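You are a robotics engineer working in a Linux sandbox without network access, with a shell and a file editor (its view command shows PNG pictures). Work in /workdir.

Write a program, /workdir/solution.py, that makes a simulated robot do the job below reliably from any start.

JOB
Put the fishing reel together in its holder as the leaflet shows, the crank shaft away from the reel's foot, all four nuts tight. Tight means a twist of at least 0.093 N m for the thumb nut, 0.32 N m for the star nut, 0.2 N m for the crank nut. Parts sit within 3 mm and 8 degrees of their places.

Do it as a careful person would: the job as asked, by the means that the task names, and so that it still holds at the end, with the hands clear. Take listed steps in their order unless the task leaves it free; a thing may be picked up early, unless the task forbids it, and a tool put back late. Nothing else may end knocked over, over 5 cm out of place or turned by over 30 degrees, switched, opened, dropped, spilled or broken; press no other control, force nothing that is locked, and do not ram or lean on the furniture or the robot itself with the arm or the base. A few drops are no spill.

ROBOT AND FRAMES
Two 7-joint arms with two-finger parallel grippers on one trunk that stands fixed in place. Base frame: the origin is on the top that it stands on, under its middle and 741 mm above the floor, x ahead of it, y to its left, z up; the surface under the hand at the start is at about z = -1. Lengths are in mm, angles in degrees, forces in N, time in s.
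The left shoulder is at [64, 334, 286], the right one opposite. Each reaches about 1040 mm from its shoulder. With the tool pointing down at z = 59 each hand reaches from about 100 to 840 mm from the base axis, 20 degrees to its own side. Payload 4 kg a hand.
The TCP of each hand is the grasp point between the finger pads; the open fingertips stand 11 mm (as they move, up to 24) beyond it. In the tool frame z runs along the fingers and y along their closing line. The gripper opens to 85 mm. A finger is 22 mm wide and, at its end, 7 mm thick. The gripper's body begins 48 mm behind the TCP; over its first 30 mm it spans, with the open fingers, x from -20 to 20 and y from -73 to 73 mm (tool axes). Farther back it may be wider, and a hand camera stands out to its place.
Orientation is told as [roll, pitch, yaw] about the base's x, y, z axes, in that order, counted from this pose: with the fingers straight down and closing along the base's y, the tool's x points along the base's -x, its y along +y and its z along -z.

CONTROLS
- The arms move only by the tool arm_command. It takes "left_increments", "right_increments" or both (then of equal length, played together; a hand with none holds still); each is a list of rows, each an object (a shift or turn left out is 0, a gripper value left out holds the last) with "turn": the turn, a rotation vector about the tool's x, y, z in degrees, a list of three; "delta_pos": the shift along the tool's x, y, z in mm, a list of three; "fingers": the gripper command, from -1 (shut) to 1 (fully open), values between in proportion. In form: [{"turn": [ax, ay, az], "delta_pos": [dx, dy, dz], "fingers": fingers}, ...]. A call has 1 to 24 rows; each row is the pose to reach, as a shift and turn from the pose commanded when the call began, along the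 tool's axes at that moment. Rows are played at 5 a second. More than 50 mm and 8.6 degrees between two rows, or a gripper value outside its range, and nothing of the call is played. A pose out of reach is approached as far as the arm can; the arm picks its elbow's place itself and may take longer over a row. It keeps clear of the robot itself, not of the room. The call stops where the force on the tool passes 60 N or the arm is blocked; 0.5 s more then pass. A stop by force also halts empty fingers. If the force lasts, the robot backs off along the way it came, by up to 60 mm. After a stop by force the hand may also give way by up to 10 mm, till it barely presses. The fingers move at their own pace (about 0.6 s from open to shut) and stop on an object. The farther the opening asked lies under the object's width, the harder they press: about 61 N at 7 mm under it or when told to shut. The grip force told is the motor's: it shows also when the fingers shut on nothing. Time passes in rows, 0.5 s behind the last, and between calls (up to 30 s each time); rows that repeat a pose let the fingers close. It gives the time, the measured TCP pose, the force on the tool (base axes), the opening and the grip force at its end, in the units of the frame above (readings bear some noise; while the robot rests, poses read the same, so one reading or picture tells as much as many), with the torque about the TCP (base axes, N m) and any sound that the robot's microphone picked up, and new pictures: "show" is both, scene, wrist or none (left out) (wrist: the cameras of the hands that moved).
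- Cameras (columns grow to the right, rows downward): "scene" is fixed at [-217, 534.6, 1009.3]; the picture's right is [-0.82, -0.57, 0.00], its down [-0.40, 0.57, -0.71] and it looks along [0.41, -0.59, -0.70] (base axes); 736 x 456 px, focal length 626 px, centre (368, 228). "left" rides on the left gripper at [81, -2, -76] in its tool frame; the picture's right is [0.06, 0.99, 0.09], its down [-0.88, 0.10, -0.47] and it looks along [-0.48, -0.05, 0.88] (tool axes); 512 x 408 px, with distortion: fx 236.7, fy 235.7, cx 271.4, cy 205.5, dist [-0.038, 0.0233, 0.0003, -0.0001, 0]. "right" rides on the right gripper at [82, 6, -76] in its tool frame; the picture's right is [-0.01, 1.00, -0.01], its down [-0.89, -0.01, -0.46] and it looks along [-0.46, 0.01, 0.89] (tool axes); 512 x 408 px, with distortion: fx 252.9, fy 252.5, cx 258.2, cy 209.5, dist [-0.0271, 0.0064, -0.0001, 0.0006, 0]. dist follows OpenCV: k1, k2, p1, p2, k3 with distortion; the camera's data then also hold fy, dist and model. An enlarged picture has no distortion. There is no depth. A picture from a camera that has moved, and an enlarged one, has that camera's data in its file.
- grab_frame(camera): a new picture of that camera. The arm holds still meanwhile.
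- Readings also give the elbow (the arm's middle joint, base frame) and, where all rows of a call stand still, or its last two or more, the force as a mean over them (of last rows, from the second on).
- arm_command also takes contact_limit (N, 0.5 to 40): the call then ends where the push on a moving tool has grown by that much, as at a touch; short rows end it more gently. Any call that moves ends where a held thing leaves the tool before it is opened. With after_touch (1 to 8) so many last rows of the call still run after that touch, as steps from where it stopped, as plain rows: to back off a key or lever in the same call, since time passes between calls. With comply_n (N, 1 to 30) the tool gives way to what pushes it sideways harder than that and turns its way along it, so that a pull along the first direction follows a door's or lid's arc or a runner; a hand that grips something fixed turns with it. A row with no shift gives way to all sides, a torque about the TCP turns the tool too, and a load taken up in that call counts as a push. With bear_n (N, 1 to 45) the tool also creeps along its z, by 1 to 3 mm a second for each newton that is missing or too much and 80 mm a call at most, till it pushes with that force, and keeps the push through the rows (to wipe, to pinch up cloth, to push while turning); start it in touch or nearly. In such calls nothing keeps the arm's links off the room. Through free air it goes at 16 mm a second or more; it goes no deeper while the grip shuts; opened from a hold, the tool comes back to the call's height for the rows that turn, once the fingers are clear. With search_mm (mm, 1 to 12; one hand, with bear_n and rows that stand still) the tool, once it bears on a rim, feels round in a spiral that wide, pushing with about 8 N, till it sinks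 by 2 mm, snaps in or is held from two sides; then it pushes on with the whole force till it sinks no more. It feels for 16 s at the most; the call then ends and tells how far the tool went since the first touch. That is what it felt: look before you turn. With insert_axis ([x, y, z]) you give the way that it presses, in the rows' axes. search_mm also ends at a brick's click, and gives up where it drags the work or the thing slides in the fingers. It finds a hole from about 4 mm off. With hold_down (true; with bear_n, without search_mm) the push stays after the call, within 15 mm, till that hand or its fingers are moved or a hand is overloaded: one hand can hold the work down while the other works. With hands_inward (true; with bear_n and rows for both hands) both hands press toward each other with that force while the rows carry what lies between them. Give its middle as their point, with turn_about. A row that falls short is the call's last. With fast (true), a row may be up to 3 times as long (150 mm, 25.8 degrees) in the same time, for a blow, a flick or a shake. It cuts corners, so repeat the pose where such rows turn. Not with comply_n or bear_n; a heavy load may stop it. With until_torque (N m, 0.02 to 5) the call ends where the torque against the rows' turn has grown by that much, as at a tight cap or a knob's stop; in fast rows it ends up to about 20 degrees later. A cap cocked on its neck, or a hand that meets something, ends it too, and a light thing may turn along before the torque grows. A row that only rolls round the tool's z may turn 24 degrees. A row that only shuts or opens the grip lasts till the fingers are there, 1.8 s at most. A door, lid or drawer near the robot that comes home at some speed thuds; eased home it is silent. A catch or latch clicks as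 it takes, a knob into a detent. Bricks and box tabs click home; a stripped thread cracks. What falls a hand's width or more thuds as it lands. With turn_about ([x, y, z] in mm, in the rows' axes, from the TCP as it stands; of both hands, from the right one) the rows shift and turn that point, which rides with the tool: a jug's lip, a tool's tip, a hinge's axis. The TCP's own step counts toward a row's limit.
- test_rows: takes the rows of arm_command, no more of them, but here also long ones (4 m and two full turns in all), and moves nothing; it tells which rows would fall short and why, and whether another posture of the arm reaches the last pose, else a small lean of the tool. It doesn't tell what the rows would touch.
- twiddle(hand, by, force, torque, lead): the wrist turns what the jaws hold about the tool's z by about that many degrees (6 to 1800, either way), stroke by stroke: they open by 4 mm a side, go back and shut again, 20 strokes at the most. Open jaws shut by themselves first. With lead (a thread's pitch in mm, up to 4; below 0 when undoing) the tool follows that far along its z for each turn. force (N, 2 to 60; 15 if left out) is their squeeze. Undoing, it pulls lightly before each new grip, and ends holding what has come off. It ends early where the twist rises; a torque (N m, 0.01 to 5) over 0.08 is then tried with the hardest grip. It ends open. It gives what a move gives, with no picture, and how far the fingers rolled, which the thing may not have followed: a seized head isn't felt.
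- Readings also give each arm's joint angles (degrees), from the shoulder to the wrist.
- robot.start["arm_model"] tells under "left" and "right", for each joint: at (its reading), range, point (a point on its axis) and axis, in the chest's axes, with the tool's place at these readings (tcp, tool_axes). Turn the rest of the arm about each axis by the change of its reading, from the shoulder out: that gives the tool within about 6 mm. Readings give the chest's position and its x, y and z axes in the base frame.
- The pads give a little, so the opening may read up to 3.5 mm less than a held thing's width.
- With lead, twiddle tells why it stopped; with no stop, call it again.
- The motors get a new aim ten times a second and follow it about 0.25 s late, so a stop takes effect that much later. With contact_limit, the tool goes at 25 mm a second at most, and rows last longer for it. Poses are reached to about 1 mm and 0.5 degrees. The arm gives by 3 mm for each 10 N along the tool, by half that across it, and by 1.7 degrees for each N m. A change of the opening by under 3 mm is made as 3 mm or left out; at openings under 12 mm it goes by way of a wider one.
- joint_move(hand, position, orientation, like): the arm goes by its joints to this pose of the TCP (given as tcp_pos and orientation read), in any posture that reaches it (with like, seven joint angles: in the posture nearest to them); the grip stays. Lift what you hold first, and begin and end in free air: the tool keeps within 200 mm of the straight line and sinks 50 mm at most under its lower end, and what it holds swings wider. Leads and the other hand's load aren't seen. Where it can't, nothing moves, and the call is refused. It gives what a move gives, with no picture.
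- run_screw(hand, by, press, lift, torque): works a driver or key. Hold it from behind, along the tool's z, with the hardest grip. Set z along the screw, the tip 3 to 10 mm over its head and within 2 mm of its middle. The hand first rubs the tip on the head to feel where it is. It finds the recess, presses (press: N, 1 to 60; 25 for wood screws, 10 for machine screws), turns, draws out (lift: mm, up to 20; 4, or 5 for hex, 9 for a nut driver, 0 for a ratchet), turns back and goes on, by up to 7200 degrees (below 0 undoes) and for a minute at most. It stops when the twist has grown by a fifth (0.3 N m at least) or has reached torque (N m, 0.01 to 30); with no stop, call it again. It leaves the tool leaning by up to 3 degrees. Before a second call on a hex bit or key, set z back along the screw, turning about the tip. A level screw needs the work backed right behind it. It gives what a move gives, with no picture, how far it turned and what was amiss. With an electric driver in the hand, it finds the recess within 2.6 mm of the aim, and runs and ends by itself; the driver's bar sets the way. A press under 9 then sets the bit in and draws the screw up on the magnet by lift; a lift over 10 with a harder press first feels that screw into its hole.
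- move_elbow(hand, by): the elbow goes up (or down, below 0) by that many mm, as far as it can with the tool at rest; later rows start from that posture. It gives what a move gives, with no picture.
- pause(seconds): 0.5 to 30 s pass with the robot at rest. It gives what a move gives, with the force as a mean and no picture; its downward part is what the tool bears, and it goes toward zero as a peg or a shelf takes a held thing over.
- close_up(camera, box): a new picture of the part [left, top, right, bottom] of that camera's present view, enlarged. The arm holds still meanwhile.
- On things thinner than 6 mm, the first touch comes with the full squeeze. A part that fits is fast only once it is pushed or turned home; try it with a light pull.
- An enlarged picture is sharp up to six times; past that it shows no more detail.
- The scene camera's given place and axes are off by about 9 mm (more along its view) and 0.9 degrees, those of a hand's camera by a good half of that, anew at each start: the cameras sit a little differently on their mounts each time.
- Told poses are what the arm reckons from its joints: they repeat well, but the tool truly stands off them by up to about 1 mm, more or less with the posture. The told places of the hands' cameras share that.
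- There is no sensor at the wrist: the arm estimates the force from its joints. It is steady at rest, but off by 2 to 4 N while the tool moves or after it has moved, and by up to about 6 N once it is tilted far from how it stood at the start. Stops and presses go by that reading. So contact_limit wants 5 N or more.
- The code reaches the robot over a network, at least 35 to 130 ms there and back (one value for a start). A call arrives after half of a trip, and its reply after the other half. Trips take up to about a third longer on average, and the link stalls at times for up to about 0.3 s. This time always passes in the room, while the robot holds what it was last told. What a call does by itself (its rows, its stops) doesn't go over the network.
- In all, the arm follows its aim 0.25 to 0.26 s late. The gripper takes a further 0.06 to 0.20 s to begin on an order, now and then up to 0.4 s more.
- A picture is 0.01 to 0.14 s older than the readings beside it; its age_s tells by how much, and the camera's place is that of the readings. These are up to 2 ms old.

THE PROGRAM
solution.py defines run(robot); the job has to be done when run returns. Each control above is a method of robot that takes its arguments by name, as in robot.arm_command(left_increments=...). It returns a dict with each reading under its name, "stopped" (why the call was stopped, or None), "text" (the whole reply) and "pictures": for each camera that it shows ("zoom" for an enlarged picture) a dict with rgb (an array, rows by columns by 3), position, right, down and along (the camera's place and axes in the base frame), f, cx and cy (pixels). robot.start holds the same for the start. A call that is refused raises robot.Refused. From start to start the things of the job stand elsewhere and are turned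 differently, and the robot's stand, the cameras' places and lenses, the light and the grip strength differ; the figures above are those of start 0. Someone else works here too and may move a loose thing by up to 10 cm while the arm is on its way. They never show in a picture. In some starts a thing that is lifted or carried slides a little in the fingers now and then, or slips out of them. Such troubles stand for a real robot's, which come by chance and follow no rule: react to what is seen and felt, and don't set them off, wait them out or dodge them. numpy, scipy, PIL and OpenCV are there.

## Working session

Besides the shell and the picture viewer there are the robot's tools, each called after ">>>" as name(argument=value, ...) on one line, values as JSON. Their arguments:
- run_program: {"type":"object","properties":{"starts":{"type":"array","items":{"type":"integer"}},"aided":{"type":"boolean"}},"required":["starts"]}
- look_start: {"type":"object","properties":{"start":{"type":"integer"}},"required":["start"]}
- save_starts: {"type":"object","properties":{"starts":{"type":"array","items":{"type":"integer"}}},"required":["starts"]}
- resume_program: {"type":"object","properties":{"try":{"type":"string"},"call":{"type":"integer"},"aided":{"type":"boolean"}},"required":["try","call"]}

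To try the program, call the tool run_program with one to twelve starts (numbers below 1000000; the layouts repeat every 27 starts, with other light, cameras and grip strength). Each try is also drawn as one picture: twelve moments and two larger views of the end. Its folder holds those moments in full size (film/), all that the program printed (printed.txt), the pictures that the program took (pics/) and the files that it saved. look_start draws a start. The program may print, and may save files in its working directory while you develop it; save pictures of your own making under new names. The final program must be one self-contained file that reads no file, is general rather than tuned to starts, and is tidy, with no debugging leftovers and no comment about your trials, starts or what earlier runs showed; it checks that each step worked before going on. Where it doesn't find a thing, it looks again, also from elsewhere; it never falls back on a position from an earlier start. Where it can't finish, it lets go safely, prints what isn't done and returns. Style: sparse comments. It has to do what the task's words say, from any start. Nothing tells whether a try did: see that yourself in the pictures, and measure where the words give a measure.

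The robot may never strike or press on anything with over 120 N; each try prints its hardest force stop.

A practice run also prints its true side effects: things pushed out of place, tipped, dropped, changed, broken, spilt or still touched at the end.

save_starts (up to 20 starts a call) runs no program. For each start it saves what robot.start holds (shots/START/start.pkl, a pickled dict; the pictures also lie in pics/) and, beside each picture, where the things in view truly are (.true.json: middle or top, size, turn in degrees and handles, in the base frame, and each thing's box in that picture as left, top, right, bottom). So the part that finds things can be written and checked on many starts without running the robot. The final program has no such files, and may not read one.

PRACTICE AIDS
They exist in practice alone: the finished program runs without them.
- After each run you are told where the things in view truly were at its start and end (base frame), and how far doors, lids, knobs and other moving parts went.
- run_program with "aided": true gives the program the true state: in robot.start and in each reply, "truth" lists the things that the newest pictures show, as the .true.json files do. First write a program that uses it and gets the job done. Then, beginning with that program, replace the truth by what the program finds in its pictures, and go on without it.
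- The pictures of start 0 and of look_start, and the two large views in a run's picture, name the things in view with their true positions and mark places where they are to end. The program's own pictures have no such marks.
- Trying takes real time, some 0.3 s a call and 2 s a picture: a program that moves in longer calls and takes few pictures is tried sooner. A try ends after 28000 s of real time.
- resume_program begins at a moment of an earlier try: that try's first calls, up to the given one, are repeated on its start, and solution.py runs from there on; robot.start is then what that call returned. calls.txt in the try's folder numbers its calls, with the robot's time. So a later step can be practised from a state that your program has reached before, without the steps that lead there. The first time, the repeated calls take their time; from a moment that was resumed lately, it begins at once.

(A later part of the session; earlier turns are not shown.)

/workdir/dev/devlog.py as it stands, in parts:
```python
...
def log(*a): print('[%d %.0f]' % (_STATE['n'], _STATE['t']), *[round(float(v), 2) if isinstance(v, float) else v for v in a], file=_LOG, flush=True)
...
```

>>> run_program(starts=[17,3,4,11,1,16], aided=true)

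```text
start 17: the program ran to its end; ended at 1327 s after 901 calls; force stops 0; side effects: none; picture: runs/020_start17/film.png
truly, at the start (base frame, mm): spacer pillar middle [441.0, 245.0, 20.0], turned -157.0 degrees; spacer pillar middle [467.0, -83.0, 20.0], turned 126.0 degrees; spacer pillar middle [499.0, -73.0, 20.0], turned 92.0 degrees; line spool middle [157.0, -102.0, 35.0], turned 151.0 degrees; bridge plate middle [132.0, 186.0, 32.0], turned 173.0 degrees; small gear middle [459.0, -402.0, 6.0], turned 128.0 degrees; large gear middle [405.0, -249.0, 4.0], turned 113.0 degrees; drag collar middle [448.0, -325.0, 9.0], turned 11.0 degrees; gear cover middle [268.0, -346.0, 13.0], turned 142.0 degrees; double crank middle [236.0, -224.0, 15.0], turned -136.0 degrees; thumb nut middle [190.0, 64.0, 7.0], turned -11.0 degrees; thumb nut middle [164.0, -202.0, 7.0], turned -53.0 degrees; star nut middle [458.0, 4.0, 6.0], turned -76.0 degrees; crank nut middle [530.0, 186.0, 8.0], turned -155.0 degrees; spool block middle [468.0, 147.0, 13.0], turned -73.0 degrees; reel frame middle [357.0, -64.0, 64.0], turned -92.0 degrees
truly, at the end (base frame, mm): spacer pillar middle [312.0, -59.0, 55.0], turned -175.0 degrees; spacer pillar middle [349.0, -101.0, 55.0], turned 62.0 degrees; spacer pillar middle [355.0, -23.0, 55.0], turned 27.0 degrees; line spool middle [351.0, -62.0, 59.0], turned 131.0 degrees; bridge plate middle [352.0, -63.0, 107.0], turned -94.0 degrees; large gear middle [328.0, -61.0, 86.0], turned 165.0 degrees; drag collar middle [328.0, -61.0, 100.0], turned 7.0 degrees; gear cover middle [352.0, -62.0, 95.0], turned -94.0 degrees; double crank middle [328.0, -62.0, 137.0], turned -90.0 degrees; thumb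 nut middle [349.0, -101.0, 106.0], turned -16.0 degrees; thumb nut middle [355.0, -23.0, 106.0], turned 41.0 degrees; star nut middle [328.0, -61.0, 115.0], turned 1.0 degrees; crank nut middle [328.0, -61.0, 138.0], turned -136.0 degrees

start 3: the program crashed; ended at 286 s after 245 calls; force stops 0; side effects: fr pillar is still touched; picture: runs/020_start3/film.png
truly, at the start (base frame, mm): spacer pillar middle [432.0, 293.0, 16.0], turned -55.0 degrees; spacer pillar middle [570.0, -33.0, 16.0], turned 174.0 degrees; spacer pillar middle [514.0, -125.0, 16.0], turned 147.0 degrees; line spool middle [208.0, 127.0, 31.0], turned -41.0 degrees; small gear middle [479.0, -344.0, 2.0], turned 158.0 degrees; large gear middle [370.0, 285.0, 1.0], turned -70.0 degrees; drag collar middle [454.0, -190.0, 6.0], turned -138.0 degrees; gear cover middle [380.0, -342.0, 10.0], turned -132.0 degrees; double crank middle [527.0, -253.0, 12.0], turned -77.0 degrees; thumb nut middle [496.0, -75.0, 3.0], turned -128.0 degrees; thumb nut middle [551.0, -119.0, 3.0], turned 46.0 degrees; star nut middle [515.0, 68.0, 2.0], turned -5.0 degrees; crank nut middle [285.0, -266.0, 5.0], turned 76.0 degrees; float carton middle [663.0, 384.0, 46.0], turned 52.0 degrees; reel frame middle [372.0, -44.0, 60.0], turned -89.0 degrees; spool block middle [437.0, 206.0, 9.0], turned -147.0 degrees
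truly, at the end (base frame, mm): spacer pillar middle [384.0, 30.0, 177.0], turned -42.0 degrees; spacer pillar middle [370.0, -83.0, 52.0], turned -110.0 degrees; spacer pillar middle [368.0, -5.0, 52.0], turned 179.0 degrees; line spool middle [208.0, 127.0, 31.0], turned -41.0 degrees; bridge plate middle [117.0, -33.0, 28.0], turned 16.0 degrees; small gear middle [479.0, -344.0, 2.0], turned 158.0 degrees; large gear middle [370.0, 285.0, 1.0], turned -70.0 degrees; drag collar middle [454.0, -190.0, 6.0], turned -138.0 degrees; gear cover middle [380.0, -342.0, 10.0], turned -132.0 degrees; double crank middle [527.0, -253.0, 12.0], turned -77.0 degrees; thumb nut middle [496.0, -75.0, 3.0], turned -128.0 degrees; thumb nut middle [551.0, -119.0, 3.0], turned 46.0 degrees; star nut middle [515.0, 68.0, 2.0], turned -5.0 degrees; crank nut middle [285.0, -266.0, 5.0], turned 76.0 degrees; reel frame middle [373.0, -44.0, 60.0], turned -88.0 degrees; spool block middle [437.0, 206.0, 9.0], turned -147.0 degrees
Traceback (most recent call last):
  File "solution.py", line 1709, in run
    fitter.assemble(todo)
    ~~~~~~~~~~~~~~~^^^^^^
  File "solution.py", line 1693, in assemble
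    self.mount(todo[0])
    ~~~~~~~~~~^^^^^^^^^
  File "solution.py", line 1676, in mount
    self.insert(arm, step, seat)
    ~~~~~~~~~~~^^^^^^^^^^^^^^^^^
  File "solution.py", line 1595, in insert
    self.send(arm, held(self.reel_top + 14))
    ~~~~~~~~~^^^^^^^^^^^^^^^^^^^^^^^^^^^^^^^
  File "solution.py", line 927, in send
    self.travel(arm, goal, width)
    ~~~~~~~~~~~^^^^^^^^^^^^^^^^^^
  File "solution.py", line 907, in travel
    arm.straighten()
    ~~~~~~~~~~~~~~^^
  File "solution.py", line 713, in straighten
    self.reach(T, self.joints + (self.posture(T) - self.joints) / (remaining + 0.2))
    ~~~~~~~~~~^^^^^^^^^^^^^^^^^^^^^^^^^^^^^^^^^^^^^^^^^^^^^^^^^^^^^^^^^^^^^^^^^^^^^^
  File "solution.py", line 705, in reach
    self.read(self.robot.joint_move(hand=self.name, position=T[:3, 3].tolist(), orientation=angles.tolist(),
              ~~~~~~~~~~~~~~~~~~~~~^^^^^^^^^^^^^^^^^^^^^^^^^^^^^^^^^^^^^^^^^^^^^^^^^^^^^^^^^^^^^^^^^^^^^^^^^
  File "solution.py", line 1729, in f
    r = getattr(s.r, k)(**a); _STATE['n'] += 1
Refused: it found no way there; nothing moved

start 4: the program ran to its end; ended at 353 s after 280 calls; force stops 0; side effects: none; picture: runs/020_start4/film.png
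truly, at the start (base frame, mm): spacer pillar middle [419.0, -200.0, -3.0], turned -93.0 degrees; spacer pillar middle [184.0, -247.0, 11.0], turned -176.0 degrees; spacer pillar middle [317.0, -305.0, 11.0], turned -21.0 degrees; line spool middle [471.0, -244.0, 26.0], turned 24.0 degrees; bridge plate middle [136.0, 53.0, 23.0], turned 88.0 degrees; small gear middle [226.0, 9.0, -3.0], turned -68.0 degrees; large gear middle [394.0, -395.0, -4.0], turned 75.0 degrees; drag collar middle [384.0, -480.0, 1.0], turned 1.0 degrees; gear cover middle [267.0, -526.0, 5.0], turned -96.0 degrees; double crank middle [444.0, -556.0, 7.0], turned -79.0 degrees; thumb nut middle [233.0, -55.0, -2.0], turned -90.0 degrees; thumb nut middle [145.0, -326.0, -2.0], turned 160.0 degrees; star nut middle [347.0, -363.0, -3.0], turned -31.0 degrees; crank nut middle [355.0, -121.0, 0.0], turned -95.0 degrees; fishing line carton middle [610.0, -702.0, 141.0], turned -12.0 degrees; spool block middle [410.0, -22.0, 4.0], turned -72.0 degrees
truly, at the end (base frame, mm): spacer pillar middle [419.0, -200.0, -3.0], turned -93.0 degrees; spacer pillar middle [335.0, -183.0, 47.0], turned 151.0 degrees; spacer pillar middle [292.0, -248.0, 47.0], turned 17.0 degrees; line spool middle [471.0, -244.0, 26.0], turned 24.0 degrees; bridge plate middle [136.0, 53.0, 23.0], turned 88.0 degrees; small gear middle [226.0, 9.0, -3.0], turned -68.0 degrees; large gear middle [394.0, -395.0, -4.0], turned 75.0 degrees; drag collar middle [384.0, -480.0, 1.0], turned 1.0 degrees; gear cover middle [267.0, -526.0, 5.0], turned -96.0 degrees; double crank middle [444.0, -556.0, 7.0], turned -79.0 degrees; thumb nut middle [233.0, -55.0, -2.0], turned -90.0 degrees; star nut middle [347.0, -363.0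, -3.0], turned -31.0 degrees; crank nut middle [355.0, -121.0, 0.0], turned -95.0 degrees
Stopped: the pillar cannot be gripped where it is. Not fitted: pillar, spool, bridge plate, small gear, large gear, drag collar, gear cover, thumb nut, thumb nut, star nut, crank, crank nut.

start 11: the program ran to its end; ended at 1877 s after 1557 calls; force stops 0; side effects: none; picture: runs/020_start11/film.png
truly, at the start (base frame, mm): spacer pillar middle [450.0, -120.0, 19.0], turned -136.0 degrees; spacer pillar middle [519.0, -338.0, 19.0], turned 104.0 degrees; spacer pillar middle [322.0, -152.0, 19.0], turned 96.0 degrees; line spool middle [620.0, -193.0, 34.0], turned 172.0 degrees; bridge plate middle [381.0, -381.0, 31.0], turned -134.0 degrees; small gear middle [381.0, -138.0, 5.0], turned -172.0 degrees; large gear middle [478.0, 18.0, 4.0], turned -164.0 degrees; drag collar middle [658.0, -364.0, 9.0], turned -59.0 degrees; gear cover middle [536.0, -521.0, 13.0], turned 51.0 degrees; double crank middle [812.0, -306.0, 15.0], turned 133.0 degrees; thumb nut middle [473.0, -447.0, 6.0], turned -22.0 degrees; thumb nut middle [298.0, -302.0, 6.0], turned 113.0 degrees; star nut middle [860.0, -435.0, 5.0], turned -74.0 degrees; crank nut middle [607.0, -386.0, 8.0], turned -111.0 degrees; leaflet middle [678.0, 43.0, 132.0], turned -40.0 degrees; reel frame middle [495.0, -231.0, 63.0], turned -41.0 degrees
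truly, at the end (base frame, mm): spacer pillar middle [520.0, -260.0, 55.0], turned -89.0 degrees; spacer pillar middle [464.0, -263.0, 55.0], turned -165.0 degrees; spacer pillar middle [462.0, -206.0, 55.0], turned 98.0 degrees; line spool middle [491.0, -233.0, 58.0], turned 114.0 degrees; bridge plate middle [492.0, -234.0, 107.0], turned -42.0 degrees; small gear middle [491.0, -233.0, 87.0], turned -135.0 degrees; large gear middle [476.0, -252.0, 86.0], turned -130.0 degrees; drag collar middle [475.0, -252.0, 99.0], turned -12.0 degrees; gear cover middle [492.0, -233.0, 94.0], turned -42.0 degrees; double crank middle [476.0, -252.0, 136.0], turned 136.0 degrees; thumb nut middle [462.0, -207.0, 106.0], turned 89.0 degrees; thumb nut middle [520.0, -260.0, 106.0], turned 82.0 degrees; star nut middle [475.0, -252.0, 115.0], turned -35.0 degrees; crank nut middle [476.0, -252.0, 137.0], turned 33.0 degrees; float carton middle [348.0, 287.0, 49.0], turned -78.0 degrees

start 1: the program crashed; ended at 1273 s after 935 calls; force stops 0; side effects: none; picture: runs/020_start1/film.png
truly, at the start (base frame, mm): spacer pillar middle [359.0, 39.0, 17.0], turned 14.0 degrees; spacer pillar middle [507.0, -66.0, 17.0], turned 1.0 degrees; spacer pillar middle [465.0, -66.0, 17.0], turned 77.0 degrees; line spool middle [165.0, -122.0, 30.0], turned 64.0 degrees; bridge plate middle [49.0, -182.0, 29.0], turned 40.0 degrees; small gear middle [233.0, -208.0, 3.0], turned 59.0 degrees; large gear middle [303.0, 94.0, 2.0], turned 142.0 degrees; drag collar middle [493.0, -140.0, 7.0], turned -22.0 degrees; gear cover middle [562.0, -345.0, 11.0], turned -115.0 degrees; double crank middle [411.0, -192.0, 13.0], turned -63.0 degrees; thumb nut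 middle [142.0, 78.0, 4.0], turned 138.0 degrees; thumb nut middle [374.0, 7.0, 4.0], turned -64.0 degrees; star nut middle [272.0, -373.0, 3.0], turned -18.0 degrees; crank nut middle [553.0, -136.0, 6.0], turned -25.0 degrees; leaflet middle [535.0, 164.0, 130.0], turned -43.0 degrees; reel frame middle [299.0, -76.0, 61.0], turned -46.0 degrees
truly, at the end (base frame, mm): spacer pillar middle [266.0, -107.0, 53.0], turned 57.0 degrees; spacer pillar middle [268.0, -52.0, 53.0], turned 44.0 degrees; spacer pillar middle [322.0, -109.0, 53.0], turned 45.0 degrees; line spool middle [295.0, -81.0, 56.0], turned 100.0 degrees; bridge plate middle [295.0, -81.0, 105.0], turned -46.0 degrees; large gear middle [278.0, -97.0, 83.0], turned 139.0 degrees; drag collar middle [278.0, -98.0, 97.0], turned 35.0 degrees; gear cover middle [295.0, -80.0, 92.0], turned -46.0 degrees; double crank middle [411.0, -192.0, 13.0], turned -63.0 degrees; thumb nut middle [268.0, -52.0, 104.0], turned -165.0 degrees; thumb nut middle [321.0, -109.0, 104.0], turned -48.0 degrees; star nut middle [156.0, -180.0, 3.0], turned -90.0 degrees; crank nut middle [553.0, -136.0, 6.0], turned -25.0 degrees; reel frame middle [298.0, -77.0, 61.0], turned -46.0 degrees; spool block middle [170.0, 174.0, 10.0], turned -10.0 degrees
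Traceback (most recent call last):
  File "solution.py", line 1709, in run
    fitter.assemble(todo)
    ~~~~~~~~~~~~~~~^^^^^^
  File "solution.py", line 1693, in assemble
    self.mount(todo[0])
    ~~~~~~~~~~^^^^^^^^^
  File "solution.py", line 1675, in mount
    arm, seat = self.fetch(step)
                ~~~~~~~~~~^^^^^^
  File "solution.py", line 1506, in fetch
    view = self.approach(grasp)
  File "solution.py", line 1405, in approach
    self.send(arm, grasp.poses(thing.T)[2], max(grasp.opening, 45))
    ~~~~~~~~~^^^^^^^^^^^^^^^^^^^^^^^^^^^^^^^^^^^^^^^^^^^^^^^^^^^^^^
  File "solution.py", line 927, in send
    self.travel(arm, goal, width)
    ~~~~~~~~~~~^^^^^^^^^^^^^^^^^^
  File "solution.py", line 901, in travel
    arm.straighten()
    ~~~~~~~~~~~~~~^^
  File "solution.py", line 713, in straighten
    self.reach(T, self.joints + (self.posture(T) - self.joints) / (remaining + 0.2))
    ~~~~~~~~~~^^^^^^^^^^^^^^^^^^^^^^^^^^^^^^^^^^^^^^^^^^^^^^^^^^^^^^^^^^^^^^^^^^^^^^
  File "solution.py", line 705, in reach
    self.read(self.robot.joint_move(hand=self.name, position=T[:3, 3].tolist(), orientation=angles.tolist(),
              ~~~~~~~~~~~~~~~~~~~~~^^^^^^^^^^^^^^^^^^^^^^^^^^^^^^^^^^^^^^^^^^^^^^^^^^^^^^^^^^^^^^^^^^^^^^^^^
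  File "solution.py", line 1729, in f
    r = getattr(s.r, k)(**a); _STATE['n'] += 1
Refused: it found no way there; nothing moved

start 16: the program ran to its end; ended at 1592 s after 1073 calls; force stops 0; side effects: none; picture: runs/020_start16/film.png
truly, at the start (base frame, mm): spacer pillar middle [431.0, -34.0, 11.0], turned 148.0 degrees; spacer pillar middle [465.0, -197.0, 11.0], turned -141.0 degrees; spacer pillar middle [256.0, -447.0, 11.0], turned -77.0 degrees; line spool middle [366.0, -48.0, 30.0], turned -89.0 degrees; bridge plate middle [221.0, -19.0, 23.0], turned -114.0 degrees; small gear middle [180.0, -368.0, -3.0], turned -58.0 degrees; large gear middle [489.0, -213.0, -5.0], turned -139.0 degrees; drag collar middle [173.0, -209.0, 0.0], turned 62.0 degrees; gear cover middle [466.0, -321.0, 4.0], turned -65.0 degrees; double crank middle [459.0, -542.0, 6.0], turned -88.0 degrees; thumb nut middle [244.0, -420.0, -2.0], turned 44.0 degrees; thumb nut middle [328.0, -184.0, -2.0], turned -81.0 degrees; star nut middle [145.0, -534.0, -3.0], turned 75.0 degrees; crank nut middle [334.0, -488.0, -1.0], turned 152.0 degrees; spool block middle [367.0, -83.0, 4.0], turned -89.0 degrees; leaflet middle [644.0, -204.0, 123.0], turned -83.0 degrees
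truly, at the end (base frame, mm): spacer pillar middle [316.0, -273.0, 47.0], turned 91.0 degrees; spacer pillar middle [321.0, -350.0, 47.0], turned -168.0 degrees; spacer pillar middle [279.0, -314.0, 47.0], turned -13.0 degrees; line spool middle [318.0, -312.0, 50.0], turned -41.0 degrees; bridge plate middle [318.0, -311.0, 99.0], turned -87.0 degrees; large gear middle [294.0, -313.0, 77.0], turned 161.0 degrees; drag collar middle [294.0, -313.0, 91.0], turned 95.0 degrees; gear cover middle [318.0, -311.0, 86.0], turned -87.0 degrees; double crank middle [294.0, -313.0, 128.0], turned 89.0 degrees; thumb nut middle [320.0, -350.0, 97.0], turned -21.0 degrees; thumb nut middle [316.0, -272.0, 98.0], turned -98.0 degrees; star nut middle [294.0, -313.0, 106.0], turned -95.0 degrees; crank nut middle [294.0, -313.0, 129.0], turned -22.0 degrees
```

```bash
cd /workdir; cat > tmp/ev.sh <<'E'
#!/bin/bash
# notable events of runs
for d in "$@"; do echo "== $d"; grep -E "TROUBLE|RETRY|UNSEEN|tight route|relay|  > |END|TRUE|SLID" $d/log.txt | grep -v "TOUCH" | grep -vE "TRUE.*was \[\]" | cut -c1-${W:-190} | head -${N:-40}; done
E
chmod +x tmp/ev.sh; sed -n '/STEP 9/,/STEP 10/p;/STEP 11/,$p' runs/020_start17/log.txt | grep -vE "TOUCH|in hand|  reel" | cut -c1-150
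```

```text
[446 571] STEP 9 thumb nut
[446 571]  plan left [ 162.8  -202.97    6.05] spin 105 tilt 0 open 32 cost 0.78 
[456 594]   hover 0.62 [ 1.09  1.38 -2.24 -0.4  -0.38  0.02]
[458 596]   over 0.57 [ 0.49 -0.64  1.9  -0.48 -0.43 -0.14] z -0.51 | true [-0.3  0.1  1.3] yaw 0 tilt 0
[463 601]   gripped 17.6 0.63 [-0.7  -0.37  0.3  -0.15  0.09  0.  ] bias [-0.46  0.13  0.59 -0.15 -0.18 -0.01] at [-1.1  -0.13 19.53]
[465 603]       TRUE thumb nut [ 203. -136.  223.] yaw -62.0 tilt 1 was []
[466 609]       TRUE thumb nut [353.   9. 197.] yaw 82.0 tilt 1 was []
[467 614]       TRUE thumb nut [353. -25. 161.] yaw 81.0 tilt 1 was [[353.0, 9.0, 197.0]]
[469 616]   SLID
[471 616]       TRUE thumb nut [353. -26. 128.] yaw 81.0 tilt 1 was [[353.0, 9.0, 197.0], [353.0, -25.0, 161.0]]
[472 619]   SLID
[474 621]   aimed [-0.02  0.19 11.08 -0.13  0.09 -0.02]
[475 625]   down True -0.42 [ 0.69 -0.41 -0.42 -0.17 -0.13 -0.02] [-0.4  1.6  1.9] 
[477 625]       TRUE thumb nut [354. -25. 111.] yaw -149.0 tilt 0 was [[353.0, -25.0, 161.0], [353.0, -26.0, 128.0]]
[477 630]    stroke 229.39 True 0.02 17.6 [-1.2  4.6  2. ] -78.0
[482 642]    stroke 469.23 True -0.1 17.6 [0.4 1.9 0.4] -73.3
[487 653]    stroke 709.26 True 0.0 17.6 [1.3 3.7 1. ] -73.7
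[492 667]    stroke 949.26 True -0.11 17.6 [ 0.5 -0.1  0.7] -73.8
[497 679]    stroke 1189.34 True -0.15 17.6 [-1.   2.3  1.8] -69.7
[501 685]       TRUE spacer pillar [352. -24.  56.] yaw 30.0 tilt 0 was [[312.0, -63.0, 76.0], [313.0, -64.0, 56.0]]
[501 685]       TRUE bridge plate [351. -63. 108.] yaw -91.0 tilt 0 was [[351.0, -66.0, 157.0], [352.0, -66.0, 111.0]]
[502 690]    stroke 1429.26 True -0.07 17.6 [-0.8  3.3  1.5] -71.3
[507 702]    stroke 1669.17 True -0.04 17.6 [-1.2  2.7  1.9] -72.9
[512 710]       TRUE thumb nut [353. -25. 107.] yaw -31.0 tilt 0 was [[353.0, -26.0, 128.0], [354.0, -25.0, 111.0]]
[512 713]    stroke 1909.13 True -0.12 17.6 [ 1.7  1.3 -0.2] -70.0
[517 723]    stroke 2000.0 True -0.04 17.6 [-0.7  2.4  2.1] 9.8
[526 734]    turn 2014.0 -0.21 [2.  1.3 0.2]
[527 735]    turn 2028.0 -0.1 [-0.1  0.7  3.1]
[528 736]    turn 2042.0 -0.0 [-0.5  2.1  0.9]
[529 737]    turn 2056.0 0.02 [-1.4  1.1  0.1]
[530 738]    turn 2070.0 0.14 [0.5 2.7 0.2]
[531 739]    turn 2080.87 -0.08 [-0.4  1.6  2.3]
[532 740]    turn 2094.87 0.05 [-1.3  2.   2. ]
[533 742]    turn 2108.87 -0.02 [-0.7 -1.  -0.3]
[534 743]    turn 2122.87 0.06 [-1.   0.3 -0.1]
[535 744]    turn 2136.87 -0.07 [-1.4  2.5 -1.5]
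[536 744]       TRUE spacer pillar [ 349. -102.   56.] yaw 62.0 tilt 0 was [[313.0, -64.0, 56.0], [352.0, -24.0, 56.0]]
[536 745]    turn 2150.87 0.04 [0.7 4.3 0.7]
[537 745]       TRUE spacer pillar [312. -60.  56.] yaw -175.0 tilt 1 was [[352.0, -24.0, 56.0], [349.0, -102.0, 56.0]]
[537 745]       TRUE large gear [328. -62.  86.] yaw 166.0 tilt 1 was [[327.0, -65.0, 158.0], [328.0, -65.0, 89.0]]
[537 746]    turn 2164.87 0.01 [ 0.4  0.2 -0.1]
[538 747]    turn 2178.87 0.09 [ 1.3  1.6 -1.5]
[539 748]    turn 2192.87 0.39 [0.6 3.1 0.6]
[540 749]    turn 2194.87 0.39 [-0.6  2.6  0.5]
[541 750]    turn 2196.87 0.38 [-0.1  0.6 -0.5]
[546 755]   seen 0.63 [-0.55  1.7  -2.91 -0.06 -0.15 -0.  ] | true [-2.  -0.6  3.5] yaw -0 tilt 0
[550 759]   seen 0.71 [-1.41 -0.23 -2.67  0.06 -0.03  0.06] | true [-0.1 -1.6  3.3] yaw 0 tilt 0
[554 762]   seen 0.61 [ 0.14 -1.28 -1.22  0.45  0.53  0.08] | true [0.8 0.1 1.8] yaw 0 tilt 0
[554 762] STEP 10 thumb nut
[674 961] STEP 11 star nut
[674 961]  plan right [456.48   3.03   5.54] spin 180 tilt 0 open 56 cost 6.82 
[677 964]   hover 0.62 [ 1.08  0.59  0.56  0.16 -0.06  0.02]
[679 966]   over 0.59 [-0.15 -0.25 -0.81 -0.07  0.38 -0.05] z 0.06 | true [0.6 0.6 0.7] yaw 0 tilt 0
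[684 971]   gripped 41.8 0.57 [ 2.76  0.73  0.    0.21 -0.25  0.56] bias [ 0.3   0.02 -0.39 -0.05  0.17 -0.01] at [ 1.7   0.2  19.03]
[686 972]       TRUE star nut [328. -61. 159.] yaw 41.0 tilt 0 was []
[693 981]   aimed [-0.32  0.05 25.84  0.08  0.05  0.25]
[696 987]   down True -0.37 [ 0.19  0.12 -0.37 -0.02  0.25  0.25] [-0.9 -0.3 -1.1] 
[698 987]       TRUE star nut [330. -62. 123.] yaw 164.0 tilt 1 was [[328.0, -61.0, 159.0]]
[698 991]    stroke 236.6 True 0.1 41.8 [ 0.3 -1.  -5.9] 88.2
[703 1002]    stroke 476.46 True 0.0 41.8 [-2.5 -1.8 -4.6] 87.9
[708 1010]       TRUE spacer pillar [356. -24.  56.] yaw 29.0 tilt 1 was [[349.0, -102.0, 56.0], [312.0, -60.0, 56.0]]
[708 1013]    stroke 716.38 True 0.08 41.8 [-4.7 -5.  -2.7] 87.9
[713 1025]    stroke 956.28 True -0.01 41.8 [-0.3 -4.3 -3.6] 88.1
[714 1025]       TRUE star nut [328. -61. 119.] yaw 164.0 tilt 0 was [[328.0, -61.0, 159.0], [330.0, -62.0, 123.0]]
[718 1036]    stroke 1196.09 True 0.09 41.8 [-3.9 -1.  -3.3] 87.6
[723 1048]    stroke 1436.04 True 0.06 41.8 [-3.2 -4.7 -2. ] 87.5
[728 1060]    stroke 1676.04 True 0.17 41.8 [ 0.5  0.3 -3.6] 87.6
[733 1067]       TRUE star nut [330. -63. 116.] yaw -75.0 tilt 0 was [[330.0, -62.0, 123.0], [328.0, -61.0, 119.0]]
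[733 1071]    stroke 1915.99 True 0.01 41.8 [-3.4 -1.5 -4. ] 87.2
[738 1081]    stroke 2000.0 True 0.08 41.8 [-1.7  0.3 -3.1] -29.3
[747 1091]    turn 2014.0 0.05 [-3.  -1.4 -0.7]
[748 1092]    turn 2028.0 0.06 [-3.5 -1.4 -2.7]
[749 1093]    turn 2042.0 0.1 [-2.4 -1.8 -2.5]
[750 1094]    turn 2056.0 0.05 [-3.4 -4.  -2.5]
[751 1095]    turn 2070.0 -0.03 [-3.3 -2.5 -2.3]
[752 1096]    turn 2084.0 0.13 [-3.8 -3.4 -2.5]
[753 1097]    turn 2098.0 0.13 [-3.2 -3.8 -1.2]
[754 1098]    turn 2112.0 0.07 [-0.4 -1.5 -0.8]
[755 1099]    turn 2126.0 0.11 [-2.8 -2.5 -1.9]
[756 1100]    turn 2140.0 0.07 [-2.3 -1.6 -1.2]
[757 1101]    turn 2154.0 0.14 [-1.5 -2.5 -1.2]
[758 1102]    turn 2168.0 0.44 [-2.1  1.  -2.5]
[759 1103]    turn 2176.94 0.48 [-3.2  0.3 -1.7]
[760 1104]    turn 2184.88 0.66 [-3.3  0.  -2.5]
[761 1105]    turn 2188.31 0.72 [-3.4 -0.8 -3.6]
[762 1106]    turn 2190.31 0.74 [-3.3 -0.2 -2.7]
[763 1106]    turn 2192.31 0.78 [-3.   0.  -1.2]
[764 1108]    turn 2194.31 0.71 [-2.1  0.2 -2.3]
[765 1108]    turn 2196.31 0.68 [-2.6  0.9 -1.8]
[766 1109]    turn 2198.31 0.79 [-2.8  1.6 -1.6]
[767 1110]    turn 2200.31 0.87 [-2.8  0.8 -1.2]
[768 1111]    turn 2202.31 0.81 [-2.1  0.2 -1.3]
[773 1116]   seen 0.65 [ 1.08 -0.05  0.14 -0.13  0.26 20.17] | true [ 0.4  0.7 -0.2] yaw -0 tilt 0
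[773 1116] STEP 12 crank
[773 1116]  plan left [ 234.87 -224.65   15.07] spin 0 tilt 0 open 32 cost 1.2 
[782 1141]   hover 0.59 [ 0.82  0.37 -0.18 -0.04  0.11  0.05]
[784 1143]   over 0.58 [ 0.14  0.04  0.04 -0.03  0.05 -0.01] z 0.25 | true [0.1 0.2 0.1] yaw -1 tilt 0
[789 1149]   gripped 18.0 0.52 [-0.18  0.26 -0.   -0.32 -0.25 -0.08] bias [-0.2   0.03  0.21  0.03 -0.21  0.02] at [-0.61 -0.32  9.37]
[791 1151]       TRUE double crank [327. -61. 169.] yaw -94.0 tilt 0 was []
[798 1158]   aimed [-0.07  0.05 21.28  0.16  0.03  0.02]
[801 1164]   down False -0.62 [ 0.03 -0.48 -0.62 -0.34 -0.16  0.02] [-2.6  1.7  7.5] 
[803 1164]       TRUE double crank [328. -61. 137.] yaw -95.0 tilt 0 was [[327.0, -61.0, 169.0]]
[807 1169]   seen 0.6 [ 1.27  0.12 -0.12 -0.2   0.13 -0.53] | true [-0.5  0.8  0.3] yaw -1 tilt 0
[807 1169] STEP 13 crank nut
[807 1169]  plan left [530.19 185.37   7.27] spin 180 tilt 0 open 34 cost 0.9 
[810 1174]   hover 0.51 [-0.32  0.41 -1.69 -0.1   0.06  0.02]
[812 1177]   over 0.5 [-0.9   0.47 -0.82  0.09  0.5  -0.25] z -2.97 | true [ 1.  -0.3  3.2] yaw -0 tilt 0
[817 1182]   gripped 20.2 0.29 [-0.64  0.   -0.14 -0.47 -0.14  0.03] bias [-0.   -0.   -0.01 -0.14 -0.08 -0.  ] at [-0.69  0.18 17.31]
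[819 1184]       TRUE crank nut [328. -60. 179.] yaw -99.0 tilt 0 was []
[826 1192]   aimed [-0.08  0.09  5.44 -0.31 -0.09  0.07]
[827 1195]   down False -0.15 [ 0.07 -0.72 -0.15  0.09  0.31  0.07] [0.  2.7 8.3] 
[829 1195]       TRUE crank nut [328. -61. 144.] yaw 29.0 tilt 0 was [[328.0, -60.0, 179.0]]
[829 1199]    stroke 230.96 True -0.02 20.2 [-1.7  1.3  2.3] -80.3
[834 1210]    stroke 471.18 True 0.05 20.2 [-4.6 -0.7  0.4] -77.2
[839 1217]       TRUE drag collar [331. -62. 101.] yaw 8.0 tilt 1 was [[328.0, -65.0, 100.0], [327.0, -61.0, 100.0]]
[839 1221]    stroke 711.25 True 0.02 19.4 [-5.3  1.2  0.3] -72.4
[844 1232]    stroke 951.18 True -0.02 20.2 [-3.8  1.1 -0.5] -74.1
[849 1243]    stroke 1191.32 True -0.04 19.4 [-3.   0.1  1.2] -75.9
[854 1257]    stroke 1431.34 True 0.01 19.4 [-4.5  0.3  1.1] -72.8
[855 1257]       TRUE crank nut [329. -63. 140.] yaw -95.0 tilt 0 was [[328.0, -60.0, 179.0], [328.0, -61.0, 144.0]]
[859 1268]    stroke 1671.3 True 0.05 19.4 [-3.9 -0.3  0.3] -76.1
[864 1279]    stroke 1911.36 True -0.04 19.4 [-2.6  1.9  1. ] -74.5
[869 1289]    stroke 2000.0 True 0.11 19.4 [ 2.1 -1.5 -0.5] 8.1
[878 1299]    turn 2014.0 0.02 [ 1.1  0.5 -0.8]
[879 1300]    turn 2028.0 0.06 [ 0.4 -1.9  1.3]
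[880 1301]    turn 2042.0 0.01 [ 2.2 -1.3 -0.2]
[881 1302]    turn 2056.0 0.01 [ 0.7  0.8 -0.8]
[882 1303]    turn 2070.0 0.03 [ 2.3 -0.3 -0.2]
[883 1304]    turn 2084.0 0.09 [ 0.4 -1.6  0.6]
[884 1304]    turn 2098.0 -0.1 [-0.1 -1.   1.7]
[885 1306]    turn 2112.0 -0.08 [-0.6 -1.   1.6]
[886 1306]    turn 2126.0 0.04 [-0.4 -3.  -0.5]
[887 1307]    turn 2140.0 0.03 [-0.6  0.5 -0.2]
[888 1308]    turn 2154.0 -0.03 [-2.5 -1.1  0.9]
[889 1309]    turn 2168.0 0.23 [-3.  -1.4 -0.4]
[890 1310]    turn 2178.88 0.31 [-4.3 -1.2  1.5]
[891 1311]    turn 2186.56 0.64 [-3.2 -0.3  0.1]
[892 1312]    turn 2188.56 0.64 [-4.3 -2.6 -1. ]
[897 1317]   seen 0.45 [-0.04  0.47 -1.15  0.23  0.09  0.14] | true [-0.7  0.2  1.5] yaw -0 tilt 0
[901 1327] END 43.46
```

```bash
cd /workdir; for d in runs/020_*; do echo $d $(stat -c %y $d/log.txt $d/film.png | cut -c12-19) $(ls $d/pics | wc -l); done; ls -l --time-style=full-iso runs/020_start11/state* | awk '{print $7,$9}' | sort | cut -c1-8,19-; nproc; tmp/ev.sh runs/020_start{3,1,16} | grep -v TRUE
```

```text
runs/020_start1 10:39:17 00:00:00 632
runs/020_start11 11:05:56 00:00:00 1092
runs/020_start16 10:52:50 00:00:00 648
runs/020_start17 10:45:58 00:00:00 496
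runs/020_start3 10:14:55 00:00:00 252
runs/020_start4 10:16:42 00:00:00 306
10:13:45 runs/020_start11/state_169.pkl
10:14:11 runs/020_start11/state_197.pkl
10:14:42 runs/020_start11/state_228.pkl
10:15:08 runs/020_start11/state_256.pkl
10:15:35 runs/020_start11/state_284.pkl
10:16:04 runs/020_start11/state_312.pkl
10:17:59 runs/020_start11/state_386.pkl
10:18:36 runs/020_start11/state_414.pkl
10:19:09 runs/020_start11/state_442.pkl
10:19:43 runs/020_start11/state_470.pkl
10:25:10 runs/020_start11/state_574.pkl
10:32:22 runs/020_start11/state_709.pkl
10:38:11 runs/020_start11/state_877.pkl
10:43:17 runs/020_start11/state_1024.pkl
10:53:23 runs/020_start11/state_1210.pkl
10:54:13 runs/020_start11/state_1257.pkl
10:57:56 runs/020_start11/state_1387.pkl
2
== runs/020_start3
[244 286]     > left hand out of reach, approached as far as the arm can: row 16 (row 16: joint 1 at its end (1 is at the shoulder); short by 9.0 mm and 0.0 degrees)
== runs/020_start1
[250 291]  plan left [ 165.77 -122.47   28.39] spin 90 tilt 12 open 20 cost 5.01 relay
[270 330]   SLID
[294 365]   down True 2.01 [-0.05  0.18  2.01 -0.07  0.2   0.19] [-0.1 -0.3 -1.1] RETRY
[300 370]  plan left [  49.61 -183.     27.89] spin 180 tilt -12 open 22 cost 5.66 relay
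[316 395]   SLID
[366 469]   SLID
[369 472]   SLID
[375 479]   SLID
[375 479]   TROUBLE the small gear slipped
[396 514]     > heard: thud | stopped in row 24 (left hand): the held thing left the tool; the commanded pose is now the measured one
[396 514]   TROUBLE the left arm was held up on its way
[397 515]   TROUBLE in recovery the small gear slipped
[464 600]   down True 1.99 [-0.16  0.26  1.99  0.03  0.35  0.21] [1.2 0.1 0.9] RETRY
[475 614]   down True 2.12 [ 0.18  0.12  2.12  0.02  0.08 -0.15] [-0.2 -0.9  1.1] RETRY
[486 628]   down True 2.2 [ 1.26  0.37  2.2  -0.06 -0.12 -0.12] [1.7 1.3 1.3] RETRY
[497 642]   down True 2.29 [-0.57 -0.14  2.29  0.08  0.03  0.18] [-1.1 -0.2  2. ] RETRY
[506 651]   down True 58.56 [ 0.28  0.9  58.56  0.05  0.05  0.06] [1.2 0.8 0.9] RETRY
[517 663]   down True 2.08 [ 0.37 -1.07  2.08 -0.05 -0.14 -0.13] [ 0.7 -0.8  2. ] RETRY
== runs/020_start16
[257 292]   tight route left 0.5 [-66.86 657.87 139.33  -0.39   0.51   0.    26.19] [-60. 235. 410.   0.   0.  -0.   0.]
[291 345]  plan right [ 254.59 -445.84   10.5 ] spin 120 tilt -12 open 26 cost 5.92 relay
[437 569]   down False 1.52 [ 0.18 -1.46  1.52 -0.46  0.05  0.22] [ 1.1 -0.9  5.7] RETRY
[449 580]   SLID
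[510 666]   SLID
[656 907]   UNSEEN
[656 907]  plan left [ 242.14 -418.27   -2.57] spin 90 tilt 12 open 32 cost 6.9 relay
[685 962]   TROUBLE the fingers met something beside the thumb nut
[706 986]   SLID
```

```bash
cd /workdir; sed -n '/STEP 3/,/^\[476 /p' runs/020_start1/log.txt | grep -vE "TOUCH|  reel|TRUE.*was \[\]" | cut -c1-170 | head -95; tail -22 runs/020_start1/log.txt | grep -v TRUE| cut -c1-200
```

```text
[250 291] STEP 3 spool
[250 291]  plan left [ 165.77 -122.47   28.39] spin 90 tilt 12 open 20 cost 5.01 relay
[259 314]   hover 0.6 [-0.02  1.11  1.04  0.2  -0.25 -0.07]
[261 317]   over 0.61 [-0.03  0.09  0.36  0.05 -0.04 -0.16] z 0.51 | true [-0.5 -0.6  0.3] yaw -0 tilt 22
[266 322]   gripped 6.0 0.58 [-0.11  0.41 -0.1   0.02  0.1   0.04] bias [ 0.07  0.02 -0.15  0.    0.    0.  ] at [-1.87  0.46 18.19]
[270 330]   in hand 6.0 0.58 [-0.09 -0.01  1.45 -0.09  2.34 -0.15] | true [ 0.3 -1.5 -0.9] yaw -0 tilt 2
[270 330]   SLID
[271 330]       TRUE line spool [456. -19.  36.] yaw 101.0 tilt 0 was [[456.0, -21.0, 55.0]]
[272 332]       TRUE line spool [456. -20.  32.] yaw 101.0 tilt 0 was [[456.0, -21.0, 55.0], [456.0, -19.0, 36.0]]
[272 336]   set down [ 0.03 -0.16 -0.29 -0.12 -0.01  0.23] [455.84 -19.61  -3.3 ]
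[274 339]  plan left [455.84 -19.61  31.7 ] spin 135 tilt 0 open 20 cost 0.48 
[277 342]   hover 0.67 [ 0.65 -0.71 -0.51  0.01 -0.26  0.  ]
[279 344]   over 0.65 [-0.15 -0.01  0.27  0.12  0.04  0.12] z -0.25 | true [-0.2  0.4  0.5] yaw -0 tilt 0
[284 350]   gripped 6.0 0.64 [-0.14  0.45 -0.17  0.21 -0.15  0.01] bias [ 0.09  0.03 -0.16  0.03 -0.04  0.  ] at [ 0.21  0.49 15.87]
[288 355]   in hand 6.0 0.59 [-0.01 -0.07  0.04 -0.14 -0.12 -0.  ] | true [-0.2  0.1  1.3] yaw 0 tilt 0
[290 355]       TRUE line spool [296. -80.  73.] yaw 100.0 tilt 0 was [[296.0, -79.0, 158.0]]
[291 359]   in hand 6.0 0.61 [-0.11  0.03  0.22 -0.02 -0.16 -0.  ] | true [ 0.5 -0.3  0.4] yaw 0 tilt 0
[293 359]       TRUE line spool [296. -80.  69.] yaw 101.0 tilt 0 was [[296.0, -79.0, 158.0], [296.0, -80.0, 73.0]]
[293 361]   aimed [-0.32 -0.53 13.81 -0.07  0.2   0.19]
[294 361]       TRUE line spool [296. -80.  56.] yaw 101.0 tilt 0 was [[296.0, -80.0, 73.0], [296.0, -80.0, 69.0]]
[294 365]   down True 2.01 [-0.05  0.18  2.01 -0.07  0.2   0.19] [-0.1 -0.3 -1.1] RETRY
[295 365]   in hand 6.0 0.63 [ 0.13 -0.05  1.35 -0.01 -0.33  0.  ] | true [ 0.2 -0.3 -0.5] yaw 0 tilt 0
[300 370]   seen 0.69 [-0.15  0.25  0.15 -0.15  0.19 -0.04] | true [ 0.1 -0.3  1.1] yaw -0 tilt 0
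[300 370] STEP 4 bridge plate
[300 370]  plan left [  49.61 -183.     27.89] spin 180 tilt -12 open 22 cost 5.66 relay
[305 379]   hover 0.76 [-0.78  0.74  0.63 -0.08  0.09 -0.15]
[307 382]   over 0.76 [ 0.04  0.07  0.15 -0.01  0.01 -0.01] z 0.45 | true [0.1 0.1 0.3] yaw 0 tilt 0
[312 388]   gripped 7.6 0.76 [-0.04  0.91 -0.1   0.26  0.01 -0.17] bias [ 0.04  0.02 -0.11 -0.02  0.02 -0.07] at [ 1.86  0.65 11.8 ]
[314 390]       TRUE bridge plate [ 118. -159.   52.] yaw -4.0 tilt 1 was [[49.0, -182.0, 29.0]]
[316 395]   in hand 7.6 0.77 [ 1.02 -0.03  0.38  0.6  -1.27  3.6 ] | true [2.  0.5 0.3] yaw -4 tilt 1
[316 395]   SLID
[317 395]       TRUE bridge plate [ 116. -160.   33.] yaw 0.0 tilt 1 was [[49.0, -182.0, 29.0], [118.0, -159.0, 52.0]]
[318 400]   set down [ 0.29 -0.77  0.76  0.14  0.17  0.13] [ 115.84 -159.61   -3.3 ]
[319 400]       TRUE bridge plate [ 116. -160.   29.] yaw 0.0 tilt 0 was [[118.0, -159.0, 52.0], [116.0, -160.0, 33.0]]
[320 403]  plan left [ 115.84 -159.61   28.2 ] spin 165 tilt 0 open 22 cost 0.86 
[324 413]   hover 0.81 [ 0.55 -0.08  0.07  0.09  0.08 -0.09]
[326 415]   over 0.78 [-0.01  0.11  0.23  0.    0.04 -0.01] z 0.29 | true [-0.4 -0.4  0.5] yaw 0 tilt 0
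[331 422]   gripped 7.2 0.79 [-0.38  0.81 -0.24  0.27 -0.08  0.14] bias [ 0.14 -0.04 -0.32 -0.12 -0.07 -0.03] at [-0.33  0.48 10.1 ]
[336 434]   in hand 7.2 0.73 [-0.03 -0.03  0.07 -0.03 -0.04 -0.02] | true [0.  0.4 0.8] yaw 0 tilt 0
[339 436]   in hand 7.2 0.73 [-0.03 -0.06  0.09 -0.04 -0.04  0.02] | true [-0.3  0.4  0.3] yaw -0 tilt 0
[341 437]   aimed [ 0.46  0.24 38.16  0.04 -0.12 -0.03]
[343 439]       TRUE bridge plate [296. -80. 108.] yaw -45.0 tilt 0 was [[296.0, -80.0, 154.0]]
[344 444]   down True 0.82 [ 0.58 -0.13  0.82  0.19  0.05 -0.03] [ 1.  -1.6  1. ] 
[345 444]   in hand 7.2 0.76 [ 0.02 -0.03  0.08  0.04 -0.16 -0.1 ] | true [-0.4  0.3  0.6] yaw -0 tilt 0
[350 449]   seen 0.75 [0.6  0.32 0.62 0.05 0.18 0.06] | true [-0.3  0.2  0.3] yaw -0 tilt 0
[350 449] STEP 5 small gear
[350 449]  plan left [ 234.62 -208.22    2.8 ] spin 105 tilt 0 open 27 cost 0.69 
[355 455]   hover 0.69 [-1.16 -0.05  1.04  0.09  0.06 -0.01]
[357 457]   over 0.71 [-0.19  0.33 -0.82  0.14  0.11  0.03] z 0.31 | true [-0.3 -0.  -0. ] yaw -9 tilt 0
[362 462]   gripped 12.4 0.73 [-0.06  0.27 -0.22  0.05 -0.13 -0.05] bias [ 0.31 -0.   -0.37 -0.02  0.04 -0.01] at [ 0.    0.55 19.12]
[366 469]   in hand 12.4 0.52 [-0.31 -0.01  0.39 -0.    0.09 -0.07] | true [ 0.5  0.7 -0.1] yaw -10 tilt 0
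[366 469]   SLID
[368 469]       TRUE small gear [297. -80. 104.] yaw -10.0 tilt 0 was [[297.0, -80.0, 156.0]]
[369 472]   in hand 12.4 0.37 [-0.29 -0.01  0.36 -0.27  0.45 -0.22] | true [-0.1  0.4 -0.3] yaw -9 tilt 0
[369 472]   SLID
[371 474]   aimed [-0.35 -0.26 15.49  0.03  0.05  0.04]
[374 479]   down True 1.29 [0.05 0.13 1.29 0.   0.15 0.04] [-1.1  0.   1.5] 
[375 479]   in hand 12.4 0.0 [-0.22 -0.07  0.38 -0.1   0.44 -0.13] | true [ 0.2  0.6 -0.2] yaw -9 tilt 0
[375 479]   SLID
[375 479]   TROUBLE the small gear slipped
[377 481]       TRUE small gear [ 182. -171.   73.] yaw 52.0 tilt 0 was [[233.0, -208.0, 3.0]]
[378 487]       TRUE small gear [ 157. -179.   28.] yaw 51.0 tilt 0 was [[233.0, -208.0, 3.0], [182.0, -171.0, 73.0]]
[380 489]   in hand 12.4 0.7 [-0.12 -0.01  0.14  0.   -0.04 -0.21] | true [-0.5  0.3  0. ] yaw -9 tilt 0
[382 493]   set down [-0.3  -0.38  0.64 -0.05  0.21  0.05] [ 155.84 -179.61   -3.3 ]
[383 493]       TRUE small gear [ 156. -180.    3.] yaw 51.0 tilt 0 was [[182.0, -171.0, 73.0], [157.0, -179.0, 28.0]]
[384 496] STEP 5 small gear
[384 496]  plan left [ 155.84 -179.61    2.7 ] spin 105 tilt 0 open 27 cost 0.68 
[387 499]   hover 0.68 [-0.01 -0.62  1.25  0.09 -0.01  0.39]
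[389 501]   over 0.69 [ 0.02  0.6  -1.34  0.16  0.1  -0.02] z -0.1 | true [ 0.1 -0.3  0.4] yaw -9 tilt 0
[394 506]   gripped 12.4 0.71 [-0.05  0.48 -0.4   0.18 -0.24 -0.2 ] bias [ 0.61 -0.   -0.73 -0.01  0.11 -0.01] at [-0.11  0.54 19.14]
[396 514]     > heard: thud | stopped in row 24 (left hand): the held thing left the tool; the commanded pose is now the measured one
[396 514]   TROUBLE the left arm was held up on its way
[397 515]   TROUBLE in recovery the small gear slipped
[399 518]   stand left [ -60.    360.    366.71    0.     -0.      0.   -100.  ] 39 ['small gear']
[407 521]     suspect small gear 0 0.415187 0.52 [252.24  21.5    2.8 ]
[407 521] STEP 5 small gear
[407 521]  plan right [252.24  21.5    2.8 ] spin 285 tilt 0 open 27 cost 4.02 
[415 541]   hover 0.49 [ 0.28  0.67  0.68 -0.01  0.    0.13]
[417 544]   over 0.57 [-0.13 -0.02  0.14 -0.08  0.04 -0.07] z 0.9 | true [-0.4 -0.2 -0.6] yaw -10 tilt 0
[422 549]   gripped 12.4 0.42 [ 0.09  0.83 -0.06  0.11 -0.03  0.01] bias [ 0.17  0.01 -0.21  0.    0.03  0.  ] at [ 1.1   0.34 19.57]
[426 555]   in hand 12.4 0.71 [ 0.13 -0.01 -0.18 -0.09 -0.2  -0.18] | true [-0.6  0.2 -0.3] yaw -9 tilt 1
[429 558]   in hand 12.4 0.64 [ 0.05  0.   -0.06 -0.14 -0.07 -0.23] | true [-0.3  0.2 -0.2] yaw -9 tilt 0
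[431 559]   aimed [ 0.06  0.31 15.91 -0.13  0.22 -0.04]
[434 565]   down True 1.42 [ 0.18 -0.15  1.42  0.1  -0.24 -0.04] [ 0.8 -0.5  0.9] 
[435 565]   in hand 12.4 0.58 [ 0.06 -0.01 -0.07 -0.01 -0.04 -0.28] | true [-0.3  0.2 -0.4] yaw -9 tilt 0
[436 565]       TRUE small gear [296. -80.  85.] yaw -100.0 tilt 0 was [[297.0, -80.0, 156.0], [297.0, -80.0, 104.0]]
[440 570]   seen 0.63 [ 0.38  0.23  1.11 -0.06  0.01  0.3 ] | true [-0.5  0.3 -0.3] yaw -10 tilt 0
[440 570] STEP 6 large gear
[440 570]  plan right [304.25  93.15   2.3 ] spin 225 tilt 0 open 47 cost 0.7 
[445 576]   hover 0.69 [-0.11  1.22 -0.1   0.03 -0.08 -0.02]
[447 578]   over 0.6 [ 0.26  0.52  1.36  0.47 -0.37  0.05] z 2.35 | true [-1.4 -0.8 -1.6] yaw -4 tilt 0
[452 583]   gripped 32.8 0.66 [-0.64  0.31  0.58 -0.15 -0.22  0.03] bias [-0.52 -0.01  0.63  0.03 -0.4   0.01] at [-0.29  0.35 20.53]
[456 589]   in hand 32.8 0.72 [-0.13 -0.01  0.16  0.01 -0.14 -0.  ] | true [-0.9 -0.2 -1. ] yaw -4 tilt 0
[459 590]   in hand 32.8 0.72 [-0.13 -0.01  0.15  0.   -0.15  0.01] | true [-1.3 -0.7 -1.1] yaw -4 tilt 0
[461 592]   aimed [ 0.2   0.24 61.29  0.31 -0.21  0.21]
[882 1176]    turn 2255.56 0.21 [ 1.2  3.1 -0.4]
[883 1177]    turn 2261.87 0.22 [ 1.1  3.8 -0.5]
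[884 1178]    turn 2267.5 0.47 [1.7 3.8 0. ]
[885 1179]    turn 2269.5 0.47 [1.8 2.8 0.2]
[889 1184]   reel [ 0.25  0.13 -0.03 -0.01  0.02 -0.04] 0.63 | true [-0.9  0.1  0.6] yaw 0 tilt 0
[890 1184]   seen 0.54 [ 1.88 -0.41 -2.31 -0.03  0.12  0.24] | true [-1.8  1.6  3.5] yaw 0 tilt 0
[897 1197]   reel [-0.58 -0.1  -0.19  0.    0.04  0.02] 0.63 | true [-0.3  0.2  0.7] yaw 0 tilt 0
[898 1197]   seen 0.68 [-1.57  0.71 -2.16 -0.02 -0.1  -0.23] | true [ 0.3 -1.6  3.6] yaw -0 tilt 0
[901 1200]   reel [ 0.03 -0.13 -0.28  0.01  0.02  0.26] 0.65 | true [-0.4  0.4  1. ] yaw 0 tilt 0
[902 1200]   seen 0.67 [-0.5  -1.05 -1.59  0.12 -0.03  0.06] | true [0.7 0.4 3.3] yaw 0 tilt 0
[902 1200] STEP 11 star nut
[902 1200]  plan left [ 273.52 -373.17    3.04] spin 60 tilt 12 open 56 cost 5.58 relay
[911 1228]   hover 0.61 [-1.41  0.12  0.48 -0.26 -0.04 -0.15]
[913 1230]   over 0.62 [-0.12 -0.   -0.42  0.01 -0.    0.06] z 0.38 | true [ 0.   0.  -0.1] yaw 0 tilt 0
[918 1235]   gripped 41.6 0.62 [ 0.11  0.93 -0.58 -0.2  -0.13  1.18] bias [ 0.37  0.   -0.43 -0.03  0.21 -0.04] at [-7.51  0.25 20.08]
[929 1264]   in hand 41.6 0.64 [-0.2  -0.    0.22 -0.14 -0.3  -0.08] | true [-0.1 -0.3  0.1] yaw 0 tilt 0
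[931 1268]     > stopped in row 11 (left hand): TOUCH
[931 1268]   set down [ 0.25 -0.38  0.79 -0.08 -0.14 -0.11] [ 155.84 -179.61   -3.3 ]
[933 1272]  plan left [ 155.84 -179.61    2.7 ] spin 120 tilt 0 open 56 cost 0.69 
```

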